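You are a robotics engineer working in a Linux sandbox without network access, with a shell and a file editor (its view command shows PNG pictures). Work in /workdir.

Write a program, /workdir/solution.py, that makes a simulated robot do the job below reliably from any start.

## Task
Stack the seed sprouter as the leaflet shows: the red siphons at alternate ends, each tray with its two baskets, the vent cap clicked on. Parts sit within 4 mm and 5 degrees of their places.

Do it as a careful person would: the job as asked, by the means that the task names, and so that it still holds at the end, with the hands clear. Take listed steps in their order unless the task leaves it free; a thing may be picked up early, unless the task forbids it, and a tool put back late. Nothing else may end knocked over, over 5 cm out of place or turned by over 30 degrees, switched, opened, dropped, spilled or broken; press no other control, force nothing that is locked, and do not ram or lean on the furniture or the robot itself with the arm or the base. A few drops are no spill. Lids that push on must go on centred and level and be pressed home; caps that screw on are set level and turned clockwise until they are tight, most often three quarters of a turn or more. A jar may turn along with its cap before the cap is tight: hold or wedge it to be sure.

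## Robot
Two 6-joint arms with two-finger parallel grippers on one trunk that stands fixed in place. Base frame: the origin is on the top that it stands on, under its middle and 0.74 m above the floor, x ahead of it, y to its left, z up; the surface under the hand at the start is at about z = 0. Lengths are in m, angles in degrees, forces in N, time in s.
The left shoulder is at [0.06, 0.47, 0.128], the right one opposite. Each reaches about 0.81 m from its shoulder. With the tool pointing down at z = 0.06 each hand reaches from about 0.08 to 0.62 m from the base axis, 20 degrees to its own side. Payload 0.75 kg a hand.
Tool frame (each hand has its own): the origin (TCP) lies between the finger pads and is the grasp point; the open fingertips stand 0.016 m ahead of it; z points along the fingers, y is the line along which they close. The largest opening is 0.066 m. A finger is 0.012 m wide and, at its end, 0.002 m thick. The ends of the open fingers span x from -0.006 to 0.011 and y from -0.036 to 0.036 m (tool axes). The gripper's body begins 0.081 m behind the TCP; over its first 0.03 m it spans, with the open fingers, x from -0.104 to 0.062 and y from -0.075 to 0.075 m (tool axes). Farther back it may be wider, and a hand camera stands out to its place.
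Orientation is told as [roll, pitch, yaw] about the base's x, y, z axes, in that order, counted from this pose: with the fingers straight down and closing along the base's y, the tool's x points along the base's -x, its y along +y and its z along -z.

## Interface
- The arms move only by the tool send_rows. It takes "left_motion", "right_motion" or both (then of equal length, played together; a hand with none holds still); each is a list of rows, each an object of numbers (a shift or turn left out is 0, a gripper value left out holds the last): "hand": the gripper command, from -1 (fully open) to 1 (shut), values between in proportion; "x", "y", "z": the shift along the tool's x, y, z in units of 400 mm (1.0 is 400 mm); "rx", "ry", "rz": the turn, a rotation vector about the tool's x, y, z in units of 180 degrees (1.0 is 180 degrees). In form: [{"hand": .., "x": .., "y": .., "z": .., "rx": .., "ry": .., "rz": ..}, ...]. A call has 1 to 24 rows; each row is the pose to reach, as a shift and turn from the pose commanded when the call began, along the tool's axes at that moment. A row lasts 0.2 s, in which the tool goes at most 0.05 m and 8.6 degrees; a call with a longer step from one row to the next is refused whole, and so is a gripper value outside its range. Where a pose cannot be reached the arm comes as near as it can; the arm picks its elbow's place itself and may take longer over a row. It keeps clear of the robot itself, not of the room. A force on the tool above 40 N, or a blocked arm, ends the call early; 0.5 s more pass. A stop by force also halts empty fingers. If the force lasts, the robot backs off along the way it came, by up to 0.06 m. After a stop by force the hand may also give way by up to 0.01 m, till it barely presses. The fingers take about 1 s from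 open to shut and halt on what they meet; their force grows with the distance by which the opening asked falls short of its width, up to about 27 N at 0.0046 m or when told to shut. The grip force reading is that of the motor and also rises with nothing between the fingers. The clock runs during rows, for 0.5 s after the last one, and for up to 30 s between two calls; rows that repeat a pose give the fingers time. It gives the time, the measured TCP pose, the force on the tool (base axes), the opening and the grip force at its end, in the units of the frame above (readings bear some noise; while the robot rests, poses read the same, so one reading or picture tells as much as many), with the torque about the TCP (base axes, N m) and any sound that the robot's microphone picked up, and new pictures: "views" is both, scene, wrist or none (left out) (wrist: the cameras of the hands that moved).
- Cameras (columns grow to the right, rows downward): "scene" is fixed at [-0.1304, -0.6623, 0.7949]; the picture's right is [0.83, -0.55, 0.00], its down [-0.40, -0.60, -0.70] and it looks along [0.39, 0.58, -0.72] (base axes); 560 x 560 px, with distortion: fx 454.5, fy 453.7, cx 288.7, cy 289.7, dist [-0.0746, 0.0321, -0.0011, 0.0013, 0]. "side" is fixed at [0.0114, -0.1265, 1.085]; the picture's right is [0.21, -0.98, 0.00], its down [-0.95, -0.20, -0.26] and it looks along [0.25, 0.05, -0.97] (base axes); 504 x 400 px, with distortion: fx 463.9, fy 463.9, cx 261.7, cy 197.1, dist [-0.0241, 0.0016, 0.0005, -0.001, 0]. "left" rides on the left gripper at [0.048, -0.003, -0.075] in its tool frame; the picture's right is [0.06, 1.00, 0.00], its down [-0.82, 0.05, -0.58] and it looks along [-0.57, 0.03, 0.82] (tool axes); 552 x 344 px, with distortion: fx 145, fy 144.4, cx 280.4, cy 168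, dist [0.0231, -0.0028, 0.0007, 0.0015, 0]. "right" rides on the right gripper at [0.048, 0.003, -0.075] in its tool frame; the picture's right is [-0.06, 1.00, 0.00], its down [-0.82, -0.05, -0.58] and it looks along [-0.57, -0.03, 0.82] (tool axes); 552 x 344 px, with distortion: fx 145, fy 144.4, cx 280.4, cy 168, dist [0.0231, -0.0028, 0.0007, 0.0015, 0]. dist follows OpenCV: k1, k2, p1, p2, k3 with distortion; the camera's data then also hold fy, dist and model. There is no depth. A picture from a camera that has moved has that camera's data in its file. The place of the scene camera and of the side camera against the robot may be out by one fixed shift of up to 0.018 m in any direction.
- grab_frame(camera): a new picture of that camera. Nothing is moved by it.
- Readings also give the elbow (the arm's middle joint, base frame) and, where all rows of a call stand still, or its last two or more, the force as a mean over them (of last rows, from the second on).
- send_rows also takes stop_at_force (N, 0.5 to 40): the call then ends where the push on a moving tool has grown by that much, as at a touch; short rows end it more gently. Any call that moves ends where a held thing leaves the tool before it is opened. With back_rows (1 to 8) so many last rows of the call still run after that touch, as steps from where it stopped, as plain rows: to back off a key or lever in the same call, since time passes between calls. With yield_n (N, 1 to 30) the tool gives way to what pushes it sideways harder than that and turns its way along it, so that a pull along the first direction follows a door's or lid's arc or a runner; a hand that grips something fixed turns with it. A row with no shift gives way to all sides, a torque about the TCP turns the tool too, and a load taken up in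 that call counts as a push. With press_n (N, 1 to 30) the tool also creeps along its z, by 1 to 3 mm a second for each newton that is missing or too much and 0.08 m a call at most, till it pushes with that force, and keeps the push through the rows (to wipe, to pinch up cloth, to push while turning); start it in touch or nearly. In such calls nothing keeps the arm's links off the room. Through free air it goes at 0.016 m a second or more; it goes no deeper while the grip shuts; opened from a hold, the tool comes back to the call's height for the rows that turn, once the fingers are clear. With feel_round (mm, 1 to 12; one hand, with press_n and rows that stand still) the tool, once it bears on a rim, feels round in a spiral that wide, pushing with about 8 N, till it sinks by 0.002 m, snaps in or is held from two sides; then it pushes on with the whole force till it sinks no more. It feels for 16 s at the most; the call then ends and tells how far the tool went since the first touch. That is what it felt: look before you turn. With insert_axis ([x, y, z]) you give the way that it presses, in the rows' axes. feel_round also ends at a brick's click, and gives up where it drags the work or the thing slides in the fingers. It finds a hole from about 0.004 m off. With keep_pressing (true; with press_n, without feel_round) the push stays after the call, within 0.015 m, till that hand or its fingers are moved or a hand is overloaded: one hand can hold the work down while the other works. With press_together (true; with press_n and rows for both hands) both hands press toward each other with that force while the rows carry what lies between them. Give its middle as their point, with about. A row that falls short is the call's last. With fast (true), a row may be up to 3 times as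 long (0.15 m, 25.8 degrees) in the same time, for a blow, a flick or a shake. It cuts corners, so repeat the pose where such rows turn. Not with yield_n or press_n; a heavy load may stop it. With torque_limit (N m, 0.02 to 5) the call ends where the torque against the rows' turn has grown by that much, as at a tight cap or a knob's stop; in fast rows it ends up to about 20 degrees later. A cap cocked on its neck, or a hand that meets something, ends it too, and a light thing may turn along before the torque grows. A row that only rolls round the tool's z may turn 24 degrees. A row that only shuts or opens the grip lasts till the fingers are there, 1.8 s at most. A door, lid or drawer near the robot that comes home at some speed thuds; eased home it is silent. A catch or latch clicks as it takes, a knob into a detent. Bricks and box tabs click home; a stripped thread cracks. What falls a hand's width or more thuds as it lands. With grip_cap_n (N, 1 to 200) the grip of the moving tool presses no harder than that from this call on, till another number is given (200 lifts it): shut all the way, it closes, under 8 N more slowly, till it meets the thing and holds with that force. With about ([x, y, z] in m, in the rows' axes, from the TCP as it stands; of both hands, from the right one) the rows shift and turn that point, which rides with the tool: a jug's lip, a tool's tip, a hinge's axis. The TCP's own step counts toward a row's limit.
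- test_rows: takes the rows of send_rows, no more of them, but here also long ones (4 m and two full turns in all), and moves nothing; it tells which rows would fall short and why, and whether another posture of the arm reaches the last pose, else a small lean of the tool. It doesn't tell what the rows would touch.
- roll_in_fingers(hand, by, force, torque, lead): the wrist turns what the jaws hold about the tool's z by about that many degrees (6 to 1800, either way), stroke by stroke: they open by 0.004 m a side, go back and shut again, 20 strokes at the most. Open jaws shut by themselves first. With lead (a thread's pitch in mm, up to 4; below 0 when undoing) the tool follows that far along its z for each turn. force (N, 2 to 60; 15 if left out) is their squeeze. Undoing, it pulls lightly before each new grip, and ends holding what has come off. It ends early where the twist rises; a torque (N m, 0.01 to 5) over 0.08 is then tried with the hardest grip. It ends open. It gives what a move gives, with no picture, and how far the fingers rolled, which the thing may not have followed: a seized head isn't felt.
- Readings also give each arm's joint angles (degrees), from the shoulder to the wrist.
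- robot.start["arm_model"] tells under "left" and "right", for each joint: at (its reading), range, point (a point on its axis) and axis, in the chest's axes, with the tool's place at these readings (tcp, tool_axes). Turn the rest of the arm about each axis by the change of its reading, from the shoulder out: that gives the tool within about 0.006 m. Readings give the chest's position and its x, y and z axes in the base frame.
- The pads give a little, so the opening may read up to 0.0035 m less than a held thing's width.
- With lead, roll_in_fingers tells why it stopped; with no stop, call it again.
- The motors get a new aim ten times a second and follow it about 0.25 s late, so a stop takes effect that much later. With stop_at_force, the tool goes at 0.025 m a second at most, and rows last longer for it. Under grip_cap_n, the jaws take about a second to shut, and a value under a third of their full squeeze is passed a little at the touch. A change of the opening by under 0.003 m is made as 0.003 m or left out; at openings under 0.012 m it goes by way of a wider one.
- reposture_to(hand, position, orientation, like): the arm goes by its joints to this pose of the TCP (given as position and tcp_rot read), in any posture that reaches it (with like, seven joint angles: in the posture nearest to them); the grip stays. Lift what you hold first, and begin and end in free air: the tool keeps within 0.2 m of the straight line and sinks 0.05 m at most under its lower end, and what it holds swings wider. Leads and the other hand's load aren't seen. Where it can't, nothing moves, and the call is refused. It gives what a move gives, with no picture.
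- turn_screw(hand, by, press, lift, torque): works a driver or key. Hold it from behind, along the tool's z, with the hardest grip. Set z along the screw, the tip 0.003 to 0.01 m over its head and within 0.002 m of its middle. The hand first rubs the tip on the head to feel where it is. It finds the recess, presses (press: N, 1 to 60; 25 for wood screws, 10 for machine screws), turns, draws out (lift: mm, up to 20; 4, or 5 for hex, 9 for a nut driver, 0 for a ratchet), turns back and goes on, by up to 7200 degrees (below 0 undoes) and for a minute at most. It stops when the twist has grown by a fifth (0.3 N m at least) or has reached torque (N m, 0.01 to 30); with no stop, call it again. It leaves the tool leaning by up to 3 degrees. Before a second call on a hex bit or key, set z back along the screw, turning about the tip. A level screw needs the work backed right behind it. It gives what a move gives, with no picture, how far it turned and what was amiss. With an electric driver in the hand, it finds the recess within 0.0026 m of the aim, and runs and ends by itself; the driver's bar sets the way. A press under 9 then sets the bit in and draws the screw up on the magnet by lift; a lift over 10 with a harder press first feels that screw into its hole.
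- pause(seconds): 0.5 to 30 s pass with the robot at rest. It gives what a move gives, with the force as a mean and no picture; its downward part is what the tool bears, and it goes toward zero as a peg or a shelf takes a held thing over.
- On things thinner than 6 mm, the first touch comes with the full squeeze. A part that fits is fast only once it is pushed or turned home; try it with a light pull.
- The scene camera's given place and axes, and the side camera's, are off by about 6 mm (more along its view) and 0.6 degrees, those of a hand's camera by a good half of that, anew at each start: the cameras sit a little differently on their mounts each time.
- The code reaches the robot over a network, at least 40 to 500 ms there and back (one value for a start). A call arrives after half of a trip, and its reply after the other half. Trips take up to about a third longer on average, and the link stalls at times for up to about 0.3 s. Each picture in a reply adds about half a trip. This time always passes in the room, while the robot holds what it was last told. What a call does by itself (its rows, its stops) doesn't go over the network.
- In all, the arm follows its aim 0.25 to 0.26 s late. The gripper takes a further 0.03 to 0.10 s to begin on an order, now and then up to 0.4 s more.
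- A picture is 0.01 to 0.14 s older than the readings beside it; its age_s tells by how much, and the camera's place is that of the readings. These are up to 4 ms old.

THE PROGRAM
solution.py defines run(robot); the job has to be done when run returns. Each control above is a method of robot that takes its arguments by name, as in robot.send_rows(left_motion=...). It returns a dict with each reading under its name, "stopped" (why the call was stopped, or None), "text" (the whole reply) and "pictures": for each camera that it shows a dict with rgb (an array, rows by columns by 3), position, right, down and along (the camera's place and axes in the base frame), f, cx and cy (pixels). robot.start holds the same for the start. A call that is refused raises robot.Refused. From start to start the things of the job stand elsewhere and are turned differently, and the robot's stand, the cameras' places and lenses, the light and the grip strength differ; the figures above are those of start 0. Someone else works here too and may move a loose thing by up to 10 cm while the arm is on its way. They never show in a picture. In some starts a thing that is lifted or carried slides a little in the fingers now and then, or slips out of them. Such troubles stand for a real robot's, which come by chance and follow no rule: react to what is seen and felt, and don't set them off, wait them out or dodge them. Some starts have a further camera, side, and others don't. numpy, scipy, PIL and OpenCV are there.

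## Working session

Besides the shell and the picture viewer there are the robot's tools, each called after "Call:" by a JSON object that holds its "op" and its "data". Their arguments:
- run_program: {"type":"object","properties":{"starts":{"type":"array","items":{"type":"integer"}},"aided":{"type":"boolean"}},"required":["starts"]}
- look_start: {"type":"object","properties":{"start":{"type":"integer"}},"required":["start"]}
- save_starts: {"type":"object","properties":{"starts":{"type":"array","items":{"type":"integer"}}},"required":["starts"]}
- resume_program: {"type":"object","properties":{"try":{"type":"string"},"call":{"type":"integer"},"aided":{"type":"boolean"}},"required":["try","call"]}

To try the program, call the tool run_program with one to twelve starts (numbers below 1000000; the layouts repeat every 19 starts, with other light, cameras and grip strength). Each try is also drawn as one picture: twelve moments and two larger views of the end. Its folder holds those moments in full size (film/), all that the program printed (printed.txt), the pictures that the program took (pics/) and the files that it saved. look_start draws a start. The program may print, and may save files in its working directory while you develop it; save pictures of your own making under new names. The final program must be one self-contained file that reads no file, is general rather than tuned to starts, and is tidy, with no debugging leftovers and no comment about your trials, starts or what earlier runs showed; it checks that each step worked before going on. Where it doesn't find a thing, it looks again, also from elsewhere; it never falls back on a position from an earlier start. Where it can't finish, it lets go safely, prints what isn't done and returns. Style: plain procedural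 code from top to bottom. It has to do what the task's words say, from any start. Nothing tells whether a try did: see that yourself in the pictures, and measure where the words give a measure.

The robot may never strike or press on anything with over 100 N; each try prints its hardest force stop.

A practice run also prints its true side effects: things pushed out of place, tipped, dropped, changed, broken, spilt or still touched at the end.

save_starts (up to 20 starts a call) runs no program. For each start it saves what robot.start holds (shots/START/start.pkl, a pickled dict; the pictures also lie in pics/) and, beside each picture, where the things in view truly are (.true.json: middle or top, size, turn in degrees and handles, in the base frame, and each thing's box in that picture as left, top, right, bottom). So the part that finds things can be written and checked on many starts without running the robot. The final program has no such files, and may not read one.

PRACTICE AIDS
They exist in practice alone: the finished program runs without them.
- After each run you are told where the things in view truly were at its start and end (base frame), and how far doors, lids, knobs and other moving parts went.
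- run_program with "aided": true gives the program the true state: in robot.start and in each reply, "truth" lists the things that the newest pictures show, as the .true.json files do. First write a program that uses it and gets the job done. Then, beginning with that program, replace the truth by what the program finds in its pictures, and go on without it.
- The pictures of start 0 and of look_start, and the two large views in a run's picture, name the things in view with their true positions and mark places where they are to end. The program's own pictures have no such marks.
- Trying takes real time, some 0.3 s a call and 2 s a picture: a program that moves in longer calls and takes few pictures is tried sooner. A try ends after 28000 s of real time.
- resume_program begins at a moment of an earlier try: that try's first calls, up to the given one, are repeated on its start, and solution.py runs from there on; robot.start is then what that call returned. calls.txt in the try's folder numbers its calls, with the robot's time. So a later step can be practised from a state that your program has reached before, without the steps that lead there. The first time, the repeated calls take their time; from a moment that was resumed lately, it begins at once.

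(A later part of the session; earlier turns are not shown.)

```bash
cd /workdir && cat src/p4_find.py src/p5_motion.py
```

```text
# ---------------------------------------------------------------- finding things

def new_thing(kind, T, sort=None, channel="pale"):
    body = BODIES[kind]
    return dict(kind=kind, sort=sort, channel=channel, T=T, hand=None, shape=SHAPES.get(kind),
                body=body, radius=norm(body["corners"] - body["middle"], axis=1).max(),
                seen=0, missed=0, stub_votes=0.0, placed=False)


def forget(thing):
    THINGS[:] = [other for other in THINGS if other is not thing]


def on_plane(view, image, xs, ys, z):
    """The image as it lies on a level plane, and where it is in free view."""
    grid = np.stack(np.meshgrid(xs, ys, [z], indexing="ij"), -1)[:, :, 0]
    points = apply(inv(camera_frames(view)[-1]), grid)
    uv = pixels(view, points)
    free = (sample(view["free"], uv, cv2.BORDER_CONSTANT) > 0.99) & (points[..., 2] > 0.02)
    return sample(image, uv), free


def edge_maps(view, channel, xs, ys, z, slack):
    """For 24 directions, how well an edge that faces that way shows near each cell of a plane."""
    image, free = on_plane(view, view["channels"][channel], xs, ys, z)
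    gx, gy = cv2.Sobel(image, -1, 0, 1, scale=1 / 8), cv2.Sobel(image, -1, 1, 0, scale=1 / 8)
    size = np.sqrt(gx * gx + gy * gy + 3.0 ** 2)
    maps = []
    for a in np.arange(24) * np.pi / 12:
        facing = np.maximum(-(gx * np.float32(np.cos(a)) + gy * np.float32(np.sin(a))) / size, 0)
        near = cv2.dilate(facing * facing * facing * free, np.ones((slack, slack)))
        maps.append(np.where(free, near, np.float32(np.nan)))
    return np.array(maps)


def candidates(view, sort, level):
    """The most likely poses of a sort of part that stands on a level plane."""
    kind, _, channel, _ = SORTS[sort]
    rings = np.array(OUTLINES[kind]) * MM + Z * level
    if kind in ROUND:
        facing, along, yaws = np.arange(12) * np.pi / 6, 0, [0.0]
    else:
        facing, along = np.repeat(np.arange(4) * np.pi / 2, 6), np.tile(np.linspace(-0.75, 0.75, 6), 4)
        yaws = np.arange(0, 180, 6) * DEG
    unit = np.array([np.cos(facing) - along * np.sin(facing), np.sin(facing) + along * np.cos(facing)])
    cell, cells, border = 2.5 * MM, 170, 48
    eye = camera_frames(view)[-1][:3, 3]
    xs, ys = (eye[k] + np.arange(-cells, cells + 1) * cell for k in (0, 1))
    maps = [edge_maps(view, channel, xs, ys, z, 5 if length > 0.1 else 3) for length, _, z in rings]
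    inside, free = on_plane(view, view["channels"][channel], xs, ys, (level + rings[0, 2]) / 2)
    likely = cv2.dilate(inside * free, np.ones((7, 7))) > (100 if channel == "pale" else 10)
    stride = 1 if kind in ROUND else 2
    i, j = np.array(np.nonzero(likely[border:-border:stride, border:-border:stride])) * stride + border
    found = []
    for yaw in yaws:
        angle, edges, outward = facing + yaw, [], []
        for (length, width, z), edge_map in zip(rings, maps):
            offsets = upright(0, 0, 0, yaw)[:2, :2] @ (unit * [[length], [width]]) / 2 / cell
            I, J = np.round(offsets)[:, None].astype(int) + np.array([i, j])[:, :, None]
            edges.append(edge_map[np.round(angle * 12 / np.pi).astype(int) % 24, I, J])
            outward.append(((I - cells) * np.cos(angle) + (J - cells) * np.sin(angle)) / (eye[2] - z))
        edge = np.where(outward[0] > outward[1], *edges)
        score = np.nan_to_num(edge, nan=0.25).mean(1) * (np.isnan(edge).mean(1) < 0.45)
        found += [(score[k], xs[i[k]], ys[j[k]], yaw) for k in np.nonzero(score > 0.4)[0]]
    best = []
    for _, x, y, yaw in sorted(found, reverse=True):
        if len(best) < 6 and all(np.hypot(x - T[0, 3], y - T[1, 3]) > 15 * MM for T in best):
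            best.append(upright(x, y, level, yaw))
    return best


def tint(view, T, points):
    uv = pixels(view, apply(T, points))
    colours = sample(view["rgb"], uv[sample(view["free"], uv, cv2.BORDER_CONSTANT) > 0.99])
    if len(colours) < 6:
        return np.full(2, np.nan)
    r, g, b = np.median(colours, axis=0)
    return np.array([r - g, (r + g) / 2 - b]) * 3 / (r + g + b + 1)


def looks_right(view, thing, T):
    """Whether the colours in and around the outline at T are those of the part on the mat."""
    points, _, normal = silhouette(thing["shape"], inv(T)[:3, 3], thing["radius"] / 8)
    middle = thing["shape"][0]["middle"]
    within = tint(view, T, middle + (points - middle) * (0.92 if thing["kind"] == "basket" else 0.6))
    own = SORTS[thing["sort"]][3]
    return (norm(within - own) < 0.15 + 0.5 * norm(own)
            and norm(tint(view, T, points + normal * 8 * MM)) < 0.3)


def overlap(a, b):
    """Whether the middle of one thing stands within the other."""
    for outer, inner in ((a, b), (b, a)):
        point = apply(inv(world_pose(outer)) @ world_pose(inner), inner["body"]["middle"])
        if distance(outer["body"], point) < 4 * MM:
            return True
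    return False


def discover(view, sort, level=0.0, inside=None):
    """Gives the parts of a sort that the view shows and that are not yet known."""
    kind, _, channel, _ = SORTS[sort]
    found = []
    for T in candidates(view, sort, level):
        thing = new_thing(kind, T, sort, channel)
        thing.update(doubt=spread(3, 0.05, 0.02, 3), inside=inside)
        if any(overlap(thing, other) for other in THINGS if other is not inside):
            continue
        for fit in fit_outlines(view, [thing])[0]:
            relative = fit["T"] @ pose(fit["shift"][:3], fit["shift"][3:6])
            if fit["support"] > 0.68 and fit["share"] > 0.55 and looks_right(view, thing, relative):
                add_node(thing, T, spread(100, 0.05, 0.02, 60))
                jacobian = predict(view, thing)[1][[0, 1, 5]]
                narrow_filter(jacobian, np.diag([4 * MM, 4 * MM, 4 * DEG]) ** 2)
                THINGS.append(thing)
                found.append(thing)
    return found


def turn_about(thing):
    half_turn = upright(0, 0, 0, np.pi)
    thing["T"] = thing["T"] @ half_turn
    FILTER["cov"][thing["at"]] = adjoint(half_turn) @ FILTER["cov"][thing["at"]]
    FILTER["cov"][:, thing["at"]] = FILTER["cov"][:, thing["at"]] @ adjoint(half_turn).T


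def vote_on_stub(view, tray):
    """Turns a tray about if the black hole of its stub shows at the other end."""
    T = predict(view, tray)[0]
    holes = np.mgrid[-3:3.1, -3:3.1, 0:1].reshape(3, -1).T * MM
    for end in (1, -1):
        centres = holes + STUB * (end, 1, 1)
        uv = pixels(view, apply(T, centres[:, None] + np.vstack([0 * X, disc(9, 0)])))
        if sample(view["free"], uv, cv2.BORDER_CONSTANT).min() > 0.99:
            pale = sample(view["channels"]["pale"], uv)
            dark = (1 - pale[:, 0] / np.percentile(pale[:, 1:], 30, axis=1)).max()
            tray["stub_votes"] += end * (min(dark, 0.3) - 0.08)
    if tray["stub_votes"] < 0:
        tray["stub_votes"] *= -1
        turn_about(tray)


def track(view):
    """Refines everything that is near, and counts what was and what was not seen."""
    near = [thing for thing in THINGS if thing["shape"] and thing["hand"] in (None, view["arm"])
            and norm(predict(view, thing)[0][:3, 3]) < 0.45]
    for thing in THINGS:
        thing["fit"] = None
    for fit in observe(view, near):
        thing = fit["thing"]
        thing["fit"] = fit
        if fit["support"] > SEEN:
            thing["seen"] += 1
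            if thing["kind"] == "tray" and thing["hand"] is None and not thing["placed"]:
                vote_on_stub(view, thing)
        elif fit["support"] < 0.35 and fit["share"] > 0.5:
            thing["missed"] += 1


def of_sort(sort):
    return [thing for thing in THINGS if thing["sort"] == sort]


def merit(thing):
    """How much speaks for a thing being there."""
    return thing["seen"] - 2 * thing["missed"]


def study(views, sorts):
    """Goes through the views, finds the parts of these sorts, and keeps the best of each."""
    for thing in THINGS:
        thing.update(seen=0, missed=0, stub_votes=0.0)
    for view in views:
        open_view(view)
        track(view)
        wanted = [sort for sort in sorts if sum(merit(thing) > 2 for thing in of_sort(sort)) < SORTS[sort][1]]
        if sum((discover(view, sort) for sort in wanted), []):
            track(view)
        for thing in list(THINGS):
            if thing["missed"] > thing["seen"]:
                forget(thing)
    for sort in sorts:
        for rank, thing in enumerate(sorted(of_sort(sort), key=merit, reverse=True)):
            if rank >= SORTS[sort][1] or merit(thing) < 1:
                forget(thing)


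def find_leaflet(views):
    """The leaflet's foot is a straight edge with the mat in front of it, and it has two ends."""
    cell = 5 * MM
    xs, ys = np.arange(0.3, 0.75, cell), np.arange(-0.7, 0.7, cell)
    total, weight = np.zeros((2, len(xs), len(ys)), np.float32)
    for view in views:
        pale, free = on_plane(view, view["channels"]["pale"], xs, ys, 0.0)
        behind, before = np.roll(pale, -1, 0), np.roll(pale, 1, 0)
        free &= np.roll(free, -1, 0) & np.roll(free, 1, 0)
        total += free * np.clip(np.log((behind + 1) / (before + 1)) / 0.4, 0, 1)
        weight += free
    edge = total / (weight + 0.5)
    best = (0, 0, 0, 0)
    for slant in np.arange(-20, 21) * DEG:
        kernel = np.zeros((41, 121), np.float32)
        for s in range(-56, 57):
            kernel[20 - round(s * np.sin(slant)), 60 + round(s * np.cos(slant))] += 1 if abs(s) <= 42 else -1
        score = cv2.filter2D(edge, -1, kernel / 85, borderType=cv2.BORDER_CONSTANT)
        i, j = np.unravel_index(score.argmax(), score.shape)
        best = max(best, (score[i, j], xs[i], ys[j], slant))
    score, x, y, slant = best
    if score > 0.3:
        THINGS.append(new_thing("leaflet", upright(x, y, 0, slant - np.pi / 2) @ pose(Y * 96.5 * MM)))
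    return score


# ---------------------------------------------------------------- moving among the things

def block(xs, ys, zs, step=15):
    """Points on the faces of a box, from measures in mm."""
    axes = [np.linspace(low, high, 2 + int((high - low) / step)) for low, high in (xs, ys, zs)]
    grid = np.stack(np.meshgrid(*axes), -1).reshape(-1, 3)
    return grid[((grid == grid.min(0)) | (grid == grid.max(0))).any(1)] * MM


HAND = np.vstack([block((-32, 32), (-73, 73), (-113, -81)), block((34, 62), (-15, 15), (-110, -66)),
                  block((-108, -40), (-26, 26), (-155, -98)),
                  block((-40, 40), (-35, 35), (-230, -115), 30)])
FOCUS = pose(np.array([3, 0, 28]) * MM)


def finger_points(width):
    pieces = finger_pieces(width)
    slopes = [np.linspace(piece[:4], piece[4:8], 9).reshape(-1, 3) for piece in pieces[::3]]
    return np.vstack(pieces + slopes)


def load_points(thing, in_tool):
    corners = thing["body"]["corners"]
    return apply(in_tool, block(*np.c_[corners.min(0), corners.max(0)] / MM, 12))


def in_hand(arm):
    """The pose of the held thing in the tool's frame."""
    return inv(tool_pose(arm)) @ world_pose(arm["held"])


def clearance(arm, q, points, near=()):
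    """The least gap between the things and the arm with these points of its fingers and load.

    The points may come close to the things in near, and dip into them if they are trays.
    """
    frames = chain(arm, q)
    body, points = apply(frames[-1], HAND), apply(frames[-1], points)
    forearm = np.linspace(frames[3][:3, 3], frames[5][:3, 3], 8)
    gap = min(body[:, 2].min(), np.inf if near else points[:, 2].min())
    for thing in THINGS:
        if thing["hand"] is not None:
            continue
        shape, to_thing = thing["body"], inv(thing["T"])
        if thing["kind"] != "turret":
            gap = min(gap, distance(shape, apply(to_thing, forearm)).min() - 40 * MM)
        if distance(shape, apply(to_thing, frames[-1][:3, 3])) > 0.25:
            continue
        gap = min(gap, distance(shape, apply(to_thing, body)).min())
        local = apply(to_thing, points)
        if not any(thing is other for other in near):
            gap = min(gap, distance(shape, local).min())
        elif thing is near[0] and thing["kind"] == "tray":
            within = (np.array([85, 43]) * MM - abs(local[:, :2])).min(1)
            gap = min(gap, np.maximum(local[:, 2] - 46 * MM, within).min() + 4 * MM)
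    return gap


def within_reach(arm, T):
    """The pose, drawn in towards the shoulder if it lies too far out."""
    upper, fore, hand = arm["lengths"]
    wrist = T[:3, 3] - hand * T[:3, 2] - arm["shoulder"]
    most = np.sqrt(max((0.985 * (upper + fore)) ** 2 - wrist[2] ** 2, 0))
    return pose(wrist * (1, 1, 0) * min(most / norm(wrist[:2]) - 1, 0)) @ T


def levelled(T, in_tool):
    """The tool pose T, turned about the held thing so that this stands upright."""
    held = T @ in_tool
    return upright(*held[:3, 3], yaw_of(held)) @ inv(in_tool)


def route(arm, start, goal, points, in_tool=None):
    """The lowest free way between two sets of joints, as a list of joints; None if there is none."""
    count = 2 + rows_needed(arm, start, goal, 25 * MM, 10 * DEG)
    tools = [chain(arm, q)[-1] for q in np.linspace(start, goal, count)]
    if in_tool is not None:
        tools[1:-1] = [levelled(T, in_tool) for T in tools[1:-1]]
    ends = [(chain(arm, q)[-1][:3, 3], clearance(arm, q, points)) for q in (start, goal)]
    low = min(place[2] for place, _ in ends)
    for height in np.r_[0, np.arange(low + 0.02, 0.36, 0.02)]:
        rise, fall = ([raised(T, lift) for lift in np.arange(0.02, height - T[2, 3], 0.02)]
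                      for T in (tools[0], tools[-1]))
        path = [start]
        for T in rise + [raised(T, max(height - T[2, 3], 0)) for T in tools] + fall[::-1]:
            q = joints_for(arm, within_reach(arm, T), 2)
            needed = min([25 * MM] + [gap - 3 * MM + 0.2 * norm(T[:3, 3] - place) for place, gap in ends])
            if q is None or abs(q - path[-1]).max() > 40 * DEG or clearance(arm, q, points) < needed:
                break
            path.append(q)
        else:
            return [q for q in path if min(abs(q - start).max(), abs(q - goal).max()) > 1.5 * DEG] + [goal]
    return None


def rest_joints(arm):
    return joints_for(arm, hand_at(0.22, arm["side"] * 0.43, 0.24, -arm["side"] * 20 * DEG))


def hand_at(x, y, z, yaw, pitch=0.0):
    T = upright(x, y, z, yaw) @ pose(turn=-Y * pitch)
    T[:3, :3] = T[:3, :3] @ DOWN
    return T


def travel(robot, arm, goal):
    """Takes the arm to the joints goal, over whatever is in the way. The other arm makes room."""
    for other in ARMS.values():
        if other is not arm and not other["resting"]:
            rest(robot, other)
    arm["resting"] = False
    move_freely(robot, arm, goal)


def rest(robot, arm):
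    move_freely(robot, arm, rest_joints(arm))
    arm["resting"] = True


def move_freely(robot, arm, goal):
    points, in_tool = finger_points(arm["width"]), None
    if arm["held"]:
        in_tool = in_hand(arm)
        points = np.vstack([points, load_points(arm["held"], in_tool)])
    path = route(arm, arm["q"], goal, points, in_tool)
    if path is None:
        ways = [route(arm, a, b, points, in_tool)
                for a, b in ((arm["q"], rest_joints(arm)), (rest_joints(arm), goal))]
        if None in ways:
            raise Trouble(f"the {arm['name']} arm has no free way")
        path = ways[0] + ways[1]
    follow(robot, arm, path)


def miss(arm, q, T):
    """How far the point ahead of the fingers is from where T has it, as a twist in base axes."""
    now, goal = chain(arm, q)[-1] @ FOCUS, T @ FOCUS
    return np.r_[goal[:3, 3] - now[:3, 3], twist(goal @ inv(now))[3:]]


def closest_joints(arm, q, T, free):
    """Brings the tool as near to T as the free joints can; a little tilt is cheap."""
    weights = 1 / np.array([0.15 * MM, 0.15 * MM, 1 * MM, 1 * DEG, 1 * DEG, 0.2 * DEG])
    q = q.copy()
    for _ in range(3):
        frames = chain(arm, q)
        point = (frames[-1] @ FOCUS)[:3, 3]
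        axes = np.array([frame[:3, :3] @ axis for frame, axis in zip(frames[1:], AXES)])
        levers = point - np.array([frame[:3, 3] for frame in frames[1:7]])
        jacobian = np.c_[np.cross(axes, levers), axes].T[:, free]
        q[free] += np.linalg.lstsq(jacobian * weights[:, None], miss(arm, q, T) * weights, rcond=None)[0]
    return q


JERK = np.array([0.15, 0.25, 0.35, 0.11, 0.13, 0.25]) * DEG
BACK = np.array([0, 0, 0, 0.7, 0.9, 0.7]) * DEG


def settle(robot, arm, T, slack=1.0):
    """Brings the tool exactly to T. The joints move in small jerks, so this takes a few tries."""
    for attempt in range(12):
        free = abs(closest_joints(arm, arm["q"], T, np.ones(6, bool)) - arm["q"]) > JERK * slack
        free[3:] = True
        change = closest_joints(arm, arm["q"], T, free) - arm["q"]
        change *= abs(change) > JERK * slack * (1 + 0.05 * attempt)
        if not change.any():
            return
        run_up = np.sign(change) * np.maximum(BACK - abs(change), 0)
        follow(robot, arm, [arm["q"] - run_up] * bool(run_up.any()) + [arm["q"] + change], 10 * MM)


def glide(robot, arm, T, step=10 * MM, learn=True):
    """Moves the tool straight to T. Joints that would hardly move are left as they are."""
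    start = tool_pose(arm)
    shift, turn = twist(inv(start) @ T).reshape(2, 3)
    q = joints_for(arm, T)
    if q is None:
        raise Trouble(f"the {arm['name']} arm does not reach")
    free = abs(q - arm["q"]) > JERK
    free[3:] = True
    path = [arm["q"]]
    for s in np.linspace(0, 1, 2 + int(norm(shift) / step))[1:]:
        path.append(closest_joints(arm, path[-1], start @ pose(shift * s, turn * s), free))
    follow(robot, arm, path[1:], step * 1.1, learn)


def swung(arm, T, lift):
    """The pose from which the shoulder alone brings the tool down by lift to T."""
    q = reach(arm, T)
    q[1] -= lift / norm((T @ FOCUS)[:2, 3] - arm["shoulder"][:2])
    return chain(arm, q)[-1]


def dip(robot, arm, T):
    """Lowers the tool to the height of T by the shoulder alone, so that it cannot stray."""
    q = arm["q"].copy()
    q[1] -= miss(arm, q, T)[2] / norm((T @ FOCUS)[:2, 3] - arm["shoulder"][:2])
    follow(robot, arm, [q], 3 * MM, learn=False)
```

```bash
cd /workdir && cat src/p6_plan.py src/p7_task.py; echo ------; cat devlib.py dev1.py devq.py
```

```text
# ---------------------------------------------------------------- choosing a grip

# For each kind: the point that the pads take (the divider of a tray, the tab of a basket, the
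# knob of the lid) in mm, the turns that leave the thing the same in degrees, and its grips.
# A grip is the hand's turn on the thing, the thickness held, the opening to come with, a cost.
GRIPS = {
    "tray": ((-25, 0, 23), (0,), [(90, 5.5, 28, 0), (-90, 5.5, 28, 0)]),
    "basket": ((0, 0, 23), (0, 180), [(90, 7, 26, 0), (0, 21, 38, 4)]),
    "siphon": ((0, 0, 18), range(0, 360, 15), [(0, 19, 34, 0)]),
    "lid": ((0, 0, 19), (0, 180), [(turn, 22, 44, 0) for turn in range(0, 180, 30)]),
    "cap": ((0, 0, 13), range(0, 360, 15), [(0, 32, 50, 0)]),
}
PAD = pose(np.array([3, 0, 8]) * MM)
HOVER = 60 * MM


def hover(arm, T, lift=HOVER):
    return within_reach(arm, raised(T, lift))


def stance_cost(arm, T, points, near, depth):
    """What speaks against the tool going straight down by depth to T; inf if it cannot."""
    cost = 0
    for tool in (raised(T, depth), T, hover(arm, T)):
        q = joints_for(arm, tool, 1)
        if q is None or room_in_joints(q) < 3 * DEG:
            return np.inf
        gap = clearance(arm, q, points, near)
        if gap < 5 * MM:
            return np.inf
        cost = max(cost, (max(25 * MM - gap, 0) / (10 * MM)) ** 2
                   + (max(25 * DEG - room_in_joints(q), 0) / (15 * DEG)) ** 2)
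    return cost


def best_turn(arm, thing, T, base, grip, opening):
    """The cost and the turn of the best way to stand at a thing that is at T, on base or the table."""
    near = [base, thing] + stacked() if base else [thing]
    depth = 45 * MM if base and thing["kind"] in ("basket", "siphon") else 22 * MM
    fingers = finger_points(opening)
    return min((stance_cost(arm, T @ upright(0, 0, 0, turn * DEG) @ grip, fingers, near, depth), turn * DEG)
               for turn in GRIPS[thing["kind"]][1])


def plans(thing, goal, base):
    """The ways to take a thing and to set it at goal, the best first."""
    point, _, grips = GRIPS[thing["kind"]]
    found = []
    for pitch in np.array([0, 8, -8, 16, -16, 24, -24, 32, -32, 40, -40, 48, -48]) * DEG:
        for spin, thickness, opening, cost in grips:
            cost += (pitch / (16 * DEG)) ** 2
            grip = hand_at(*np.array(point) * MM, spin * DEG, pitch) @ inv(PAD)
            for arm in ARMS.values():
                if cost >= min([np.inf] + [plan["cost"] for plan in found]):
                    continue
                pick_cost, a = best_turn(arm, thing, thing["T"], thing.get("inside"), grip, opening * MM)
                if pick_cost == np.inf:
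                    continue
                place_cost, b = best_turn(arm, thing, goal, base, grip, opening * MM)
                if place_cost < np.inf:
                    found.append(dict(arm=arm, thing=thing, grip=upright(0, 0, 0, a) @ grip, turn=b - a,
                                      thickness=thickness * MM, opening=opening * MM,
                                      cost=cost + pick_cost + place_cost,
                                      note=(spin, round(pitch / DEG), round(pick_cost, 1), round(place_cost, 1))))
    return sorted(found, key=lambda plan: plan["cost"])


def stacked():
    return [thing for thing in THINGS if thing["placed"]]


# ---------------------------------------------------------------- looking around

# Places of the left hand from which the table is surveyed: x, y, z, yaw and pitch.
SURVEY = [(0.33, 0.30, 0.21, 0, 25), (0.33, 0.10, 0.21, 15, 25), (0.34, 0.10, 0.20, 0, -5),
          (0.30, 0.12, 0.17, -40, 5), (0.27, 0.16, 0.17, -90, 5), (0.14, 0.17, 0.21, -130, 0),
          (0.17, 0.20, 0.23, -60, -10), (0.15, 0.20, 0.23, 0, 0), (0.26, 0.20, 0.19, 70, 0)]


def take_view(robot, arm):
    return make_view(arm, robot.grab_frame(camera=arm["name"])["pictures"][arm["name"]])


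def survey(robot):
    """Maps the table from both hands, which also calibrates the arms."""
    views = []
    for arm in ARMS.values():
        reposture(robot, arm, rest_joints(arm))
    for arm in ARMS.values():
        for x, y, z, yaw, pitch in SURVEY:
            T = hand_at(x, arm["side"] * y, z, arm["side"] * yaw * DEG, pitch * DEG)
            follow(robot, arm, [joints_for(arm, T)])
            views.append(take_view(robot, arm))
        follow(robot, arm, [rest_joints(arm)])
        arm["resting"] = True
    study(views, [sort for sort in SORTS if SORTS[sort][2] != "pale"])
    find_leaflet(views)
    FILTER["cov"] *= 2
    study(views, list(SORTS))
    THINGS.extend([new_thing("foot", np.eye(4)), new_thing("pole", np.eye(4))])
    THINGS.extend(new_thing("turret", upright(*arm["shoulder"][:2])) for arm in ARMS.values())


def look(robot, arm):
    view = take_view(robot, arm)
    if arm["held"]:
        loosen_node(arm["held"], spread(0.5, 0.7, 1, 0.7))
    track(view)
    return view


def in_sight(thing):
    return bool(thing["fit"]) and thing["fit"]["support"] > SEEN


def loosen_stack(across, yaw):
    """The stack may have slid on the mat as a whole."""
    motion = np.zeros((len(FILTER["cov"]), 6))
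    for thing in stacked():
        motion[thing["at"]] = adjoint(inv(thing["T"]) @ stacked()[0]["T"])
    FILTER["cov"] += motion @ spread(across, 0, 0, yaw) @ motion.T


# ---------------------------------------------------------------- taking and setting down

# How far a thing is over its seat when it first meets the part that takes it.
MOUTH = {"tray": 6 * MM, "lid": 6 * MM, "basket": 37 * MM, "siphon": 15 * MM, "cap": 19 * MM}


def reach(arm, T):
    q = joints_for(arm, T)
    if q is None:
        raise Trouble(f"the {arm['name']} arm does not reach")
    return q


def pick(robot, plan):
    arm, thing, grip = plan["arm"], plan["thing"], plan["grip"]
    set_grip(robot, arm, plan["opening"])
    travel(robot, arm, reach(arm, hover(arm, thing["T"] @ grip)))
    loosen_node(thing, spread(1, 0, 0, 1))
    look(robot, arm)
    if not in_sight(thing):
        raise Trouble(f"the {thing['sort']} is not where it was")
    glide(robot, arm, raised(thing["T"] @ grip, 22 * MM))
    look(robot, arm)
    settle(robot, arm, raised(thing["T"] @ grip, 22 * MM), 1.5 * MM)
    glide(robot, arm, thing["T"] @ grip)
    settle(robot, arm, thing["T"] @ grip, 0.6 * MM)
    set_grip(robot, arm, 0)
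    if not -4 * MM < arm["width"] - plan["thickness"] < 2 * MM:
        raise Trouble(f"the fingers did not close on the {thing['sort']}")
    in_tool = inv(tool_pose(arm)) @ thing["T"]
    in_tool = pose(-Y * (in_tool @ grip)[1, 3]) @ in_tool
    reset_node(thing, inv(arm["mount"] @ arm["errors"][7]["T"]) @ in_tool, spread(1, 0.7, 1, 1.2))
    thing["hand"], arm["held"] = arm, thing
    look(robot, arm)
    glide(robot, arm, hover(arm, tool_pose(arm)), 15 * MM)
    look(robot, arm)


def place(robot, plan, base, offset):
    arm, thing = plan["arm"], plan["thing"]
    mouth = MOUTH[thing["kind"]]

    def target(lift):
        return raised(base["T"] @ offset @ upright(0, 0, 0, plan["turn"]) @ inv(in_hand(arm)), lift)

    aside = pose(-X * 30 * MM * (thing["kind"] in ("tray", "lid")))
    travel(robot, arm, reach(arm, hover(arm, target(0) @ aside)))
    loosen_stack(0.7, 0.4)
    look(robot, arm)
    glide(robot, arm, target(mouth + 5 * MM))
    look(robot, arm)
    settle(robot, arm, swung(arm, target(mouth - 2 * MM), 7 * MM))
    dip(robot, arm, target(max(mouth - 10 * MM, -4 * MM)))
    if mouth > 10 * MM:
        glide(robot, arm, target(-4 * MM), 5 * MM, learn=False)
    look(robot, arm)
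    let_go(robot, plan)
    thing.update(placed=True, inside=base if thing["kind"] in ("basket", "siphon") else None)
    glide(robot, arm, hover(arm, tool_pose(arm)), 15 * MM)
    loosen_stack(1, 0.6)
    look(robot, arm)


def let_go(robot, plan):
    arm, thing = plan["arm"], plan["thing"]
    reset_node(thing, world_pose(thing), spread(1.2, 1.5, 1.2, 1.2))
    thing["hand"], arm["held"] = None, None
    set_grip(robot, arm, plan["thickness"] + 12 * MM)


def put(robot, sort, base, offset):
    loose = [thing for thing in of_sort(sort) if not thing["placed"]]
    found = sum((plans(thing, base["T"] @ offset, base) for thing in loose), [])
    if not found:
        raise Trouble(f"no way to the {sort}")
    plan = min(found, key=lambda plan: plan["cost"])
    pick(robot, plan)
    place(robot, plan, base, offset)
    return plan["thing"]


def run(robot):
    for name in ("left", "right"):
        ARMS[name] = make_arm(robot.start, name)
    survey(robot)
    base = of_sort("dish")[0]
    base["placed"] = True
    if base["T"][1, 0] > 0:
        turn_about(base)
    for level, colour in enumerate(("green", "orange", "purple")):
        tray = put(robot, "tray", base, upright(0, 0, (41 if level else 47) * MM, np.pi * (level > 0)))
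        for thing in list(THINGS):
            if thing.get("inside") is base:
                forget(thing)
        for x in (-56.5, 7):
            put(robot, colour + " basket", tray, upright(x * MM, 0, 9 * MM))
        put(robot, "siphon", tray, upright(65 * MM, 0, 9 * MM))
        base = tray
    lid = put(robot, "lid", base, upright(0, 0, 41 * MM))
    put(robot, "vent cap", lid, upright(0, 0, 10 * MM))
    for arm in ARMS.values():
        rest(robot, arm)
------


# ======== development only ========
import builtins, pickle, time
LOG = []
def dprint(*a):
    with open('dbg.txt', 'a') as f: builtins.print(*a, file=f)
np.set_printoptions(precision=2, suppress=True, linewidth=220)
class Rec:
    def __init__(s, robot):
        s._r = robot; s.start = robot.start; s.Refused = robot.Refused; s.n = 0; s.t = 0; s.truth = {}; s.last = robot.start
        LOG.append(('start', {}, robot.start))
    def __getattr__(s, name):
        def call(**kw):
            r = getattr(s._r, name)(**kw); s.n += 1; s.t = r.get('t', s.t); s.last = r
            LOG.append((name, kw, r))
            if r.get('stopped') or 'out of reach' in r['text']: dprint('   !! call', s.n, name, r['text'][:500])
            return r
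        return call
def save_log():
    pickle.dump(LOG, open('log.pkl', 'wb'))

import traceback
ROB=[None]
NAMES={'sprouter dish':'dish','sprouter tray':'tray','sprouter lid':'lid','green seed basket':'green basket','orange seed basket':'orange basket','purple seed basket':'purple basket','siphon cap':'siphon','vent cap':'vent cap','sprouter leaflet':'leaflet'}
def f6(t): return '[%5.1f %5.1f %5.1f |%5.1f %5.1f %5.1f]'%tuple(np.r_[t[:3]*1e3,t[3:]/DEG])
def wrapf(name,after=None,before=None):
    f=globals()[name]
    def w(*a,**k):
        if before: before(*a,**k)
        r=f(*a,**k)
        if after: after(r,*a,**k)
        return r
    globals()[name]=w
CUR={}
def rel():
    th=CUR.get('thing')
    if th is None or 'goal' not in CUR: return ''
    base,off,turn=CUR['goal']
    B=base['T'] if base else np.eye(4)
    return 'rel'+f6(twist(inv(B@off)@world_pose(th)@upright(0,0,0,-turn)))
def sup(t): return '-' if not t or not t.get('fit') else '%.2f/%.2f'%(t['fit']['support'],t['fit']['share'])
def tr(th):
    T=world_pose(th); c=[t for t in ROB[0].last.get('truth',[]) if NAMES.get(t['name'])==th['sort']]
    if not c: return ''
    t=min(c,key=lambda t:norm(np.array(t['centre'])-T[:3,3]-Z*0.015)); return 'TRUE %s yaw %s tilt %s z %s'%(t['centre'][:2],t['yaw'],t['tilt'],t['foot_top_z'])
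def overlay(view,sc=2):
    im=cv2.resize(view['lens']['rgb'][...,::-1],None,fx=sc,fy=sc,interpolation=cv2.INTER_CUBIC)
    for t in THINGS:
        if not t['shape'] or t['hand'] not in (None,view['arm']): continue
        T=predict(view,t)[0]
        if T[2,3]<0.02 or norm(T[:3,3])>0.45: continue
        uv=visible_outline(view,t,T,neighbours(view,t))[0]
        for u in uv:
            x,y=np.round((u+0.5)*sc-0.5).astype(int); im[y,x]=(255,0,0) if t['hand'] else (0,255,255) if t['channel']!='pale' else (0,0,255)
        if len(uv) and t.get('fit'): cv2.putText(im,'%.2f'%t['fit']['support'],tuple((uv.mean(0)*sc).astype(int).tolist()),0,0.4,(255,0,255))
    cv2.putText(im,str(ROB[0].n),(5,15),0,0.5,(0,255,0))
    return im[:240*sc]
MOVES=[]
def b_follow(robot,arm,path,*a,**k): CUR['f']=dict(arm=arm['name'],q0=arm['q'].copy(),o0=arm['order'].copy(),w0=arm['way'].copy(),goal=path[-1].copy(),n=len(path),held=arm['held']['kind'] if arm['held'] else None,trim=arm['trim'].copy(),args=(a,k))
def a_follow(r,robot,arm,path,*a,**k): MOVES.append(dict(CUR['f'],q1=arm['q'].copy(),o1=arm['order'].copy(),w1=arm['way'].copy(),call=robot.n))
wrapf('follow',a_follow,b_follow)
def a_look(r,robot,arm):
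    cv2.imwrite('ov_%03d.png'%robot.n,overlay(r))
    th=CUR.get('thing')
    if th is None: return
    dprint('   look',robot.n,'thing',sup(th),'base',sup(CUR['goal'][0]) if 'goal' in CUR else '',rel(),('grip'+f6(twist(in_hand(arm)@CUR['plan']['grip']))) if arm['held'] else '',tr(th))
wrapf('look',a_look)
def b_pick(robot,plan):
    CUR.clear(); CUR.update(thing=plan['thing'],plan=plan); dprint('PICK',plan['thing']['sort'],plan['thing']['T'][:3,3].round(3).tolist(),plan['arm']['name'],plan['note'],'call',robot.n,'t',robot.t)
wrapf('pick',None,b_pick)
def b_place(robot,plan,base,offset,*a): CUR['goal']=(base,offset,plan['turn']); dprint('  PLACE call',robot.n)
wrapf('place',None,b_place)
def b_settle(robot,arm,T,*a): CUR['n']=robot.n; CUR['m']=miss(arm,arm['q'],T)
wrapf('settle',lambda r,robot,arm,T,*a:dprint('   settle',robot.n-CUR['n'],f6(CUR['m']),'->',f6(miss(arm,arm['q'],T))),b_settle)
wrapf('glide',lambda r,robot,arm,T,*a,**k:dprint('   glide',robot.n,f6(miss(arm,arm['q'],T)),'F',robot.last.get(arm['name']+'_force')))
wrapf('set_grip',lambda r,robot,arm,w:dprint('   grip %.1f -> %.1f'%(w*1e3,arm['width']*1e3)))
wrapf('survey',lambda r,robot:dprint('SURVEY',[(t['sort'] or t['kind'],t['seen'],t['missed']) for t in THINGS]))
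_run=run
def run(robot):
    robot=ROB[0]=Rec(robot)
    try: _run(robot)
    except Exception: dprint(traceback.format_exc())
    dprint('END t',robot.t,'calls',robot.n,'cpu',time.process_time())
    save_log(); pickle.dump(MOVES,open('moves.pkl','wb'))
import pickle, cv2, numpy as np, importlib, sys
def load_src(*extra):
    import glob
    src=''.join(open(f).read() for f in sorted(glob.glob('/workdir/src/p*.py')))
    g={}; exec(compile(src,'/workdir/tmp/all.py','exec'),g); open('/workdir/tmp/all.py','w').write(src); return g
def tile(ims,cols,out='tmp/a.png'):
    H=max(i.shape[0] for i in ims);W=max(i.shape[1] for i in ims)
    ims=[cv2.copyMakeBorder(i,0,H-i.shape[0],0,W-i.shape[1],0) for i in ims]
    while len(ims)%cols: ims.append(ims[0]*0)
    cv2.imwrite(out,np.vstack([np.hstack(ims[i:i+cols]) for i in range(0,len(ims),cols)]))
np.set_printoptions(precision=2,suppress=True,linewidth=220)
import lib0
NAMES={'sprouter dish':'dish','sprouter tray':'tray','sprouter lid':'lid','green seed basket':'green basket','orange seed basket':'orange basket','purple seed basket':'purple basket','siphon cap':'siphon','vent cap':'vent cap','sprouter leaflet':'leaflet'}
def truth_of(s):
    out={}
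    for k in (s%19,s%19+19):
        for t in lib0.truth(k):
            if not any(o['name']==t['name'] and np.hypot(*np.subtract(o['centre'],t['centre'])[:2])<0.01 for o in out.values()): out[(t['name'],tuple(t['centre']))]=t
    return [(NAMES[t['name']],t['centre'][0],t['centre'][1],np.radians(t['yaw'])) for t in out.values()]
def overlay(g,view,things=None,sc=2,crop=(0,0,552,260),labels=None):
    im=cv2.resize(view['lens']['rgb'][...,::-1],None,fx=sc,fy=sc,interpolation=cv2.INTER_CUBIC)
    cs,_=cv2.findContours((view['free']>0.5).astype(np.uint8),cv2.RETR_LIST,cv2.CHAIN_APPROX_NONE)
    cv2.drawContours(im,[c*sc for c in cs],-1,(255,120,0),1)
    for i,t in enumerate(things if things is not None else g['THINGS']):
        T=g['predict'](view,t)[0]
        uv=g['visible_outline'](view,t,T,g['neighbours'](view,t))[0] if T[2,3]>0.02 else []
        for u in uv:
            x,y=np.round((u+0.5)*sc-0.5).astype(int); im[y,x]=(0,255,255) if t['channel']!='pale' else (0,0,255)
        if labels and len(uv) and labels.get(id(t)): cv2.putText(im,labels[id(t)],tuple((uv.mean(0)*sc).astype(int).tolist()),0,0.4,(255,0,255))
    return im[crop[1]*sc:crop[3]*sc,crop[0]*sc:crop[2]*sc]
```

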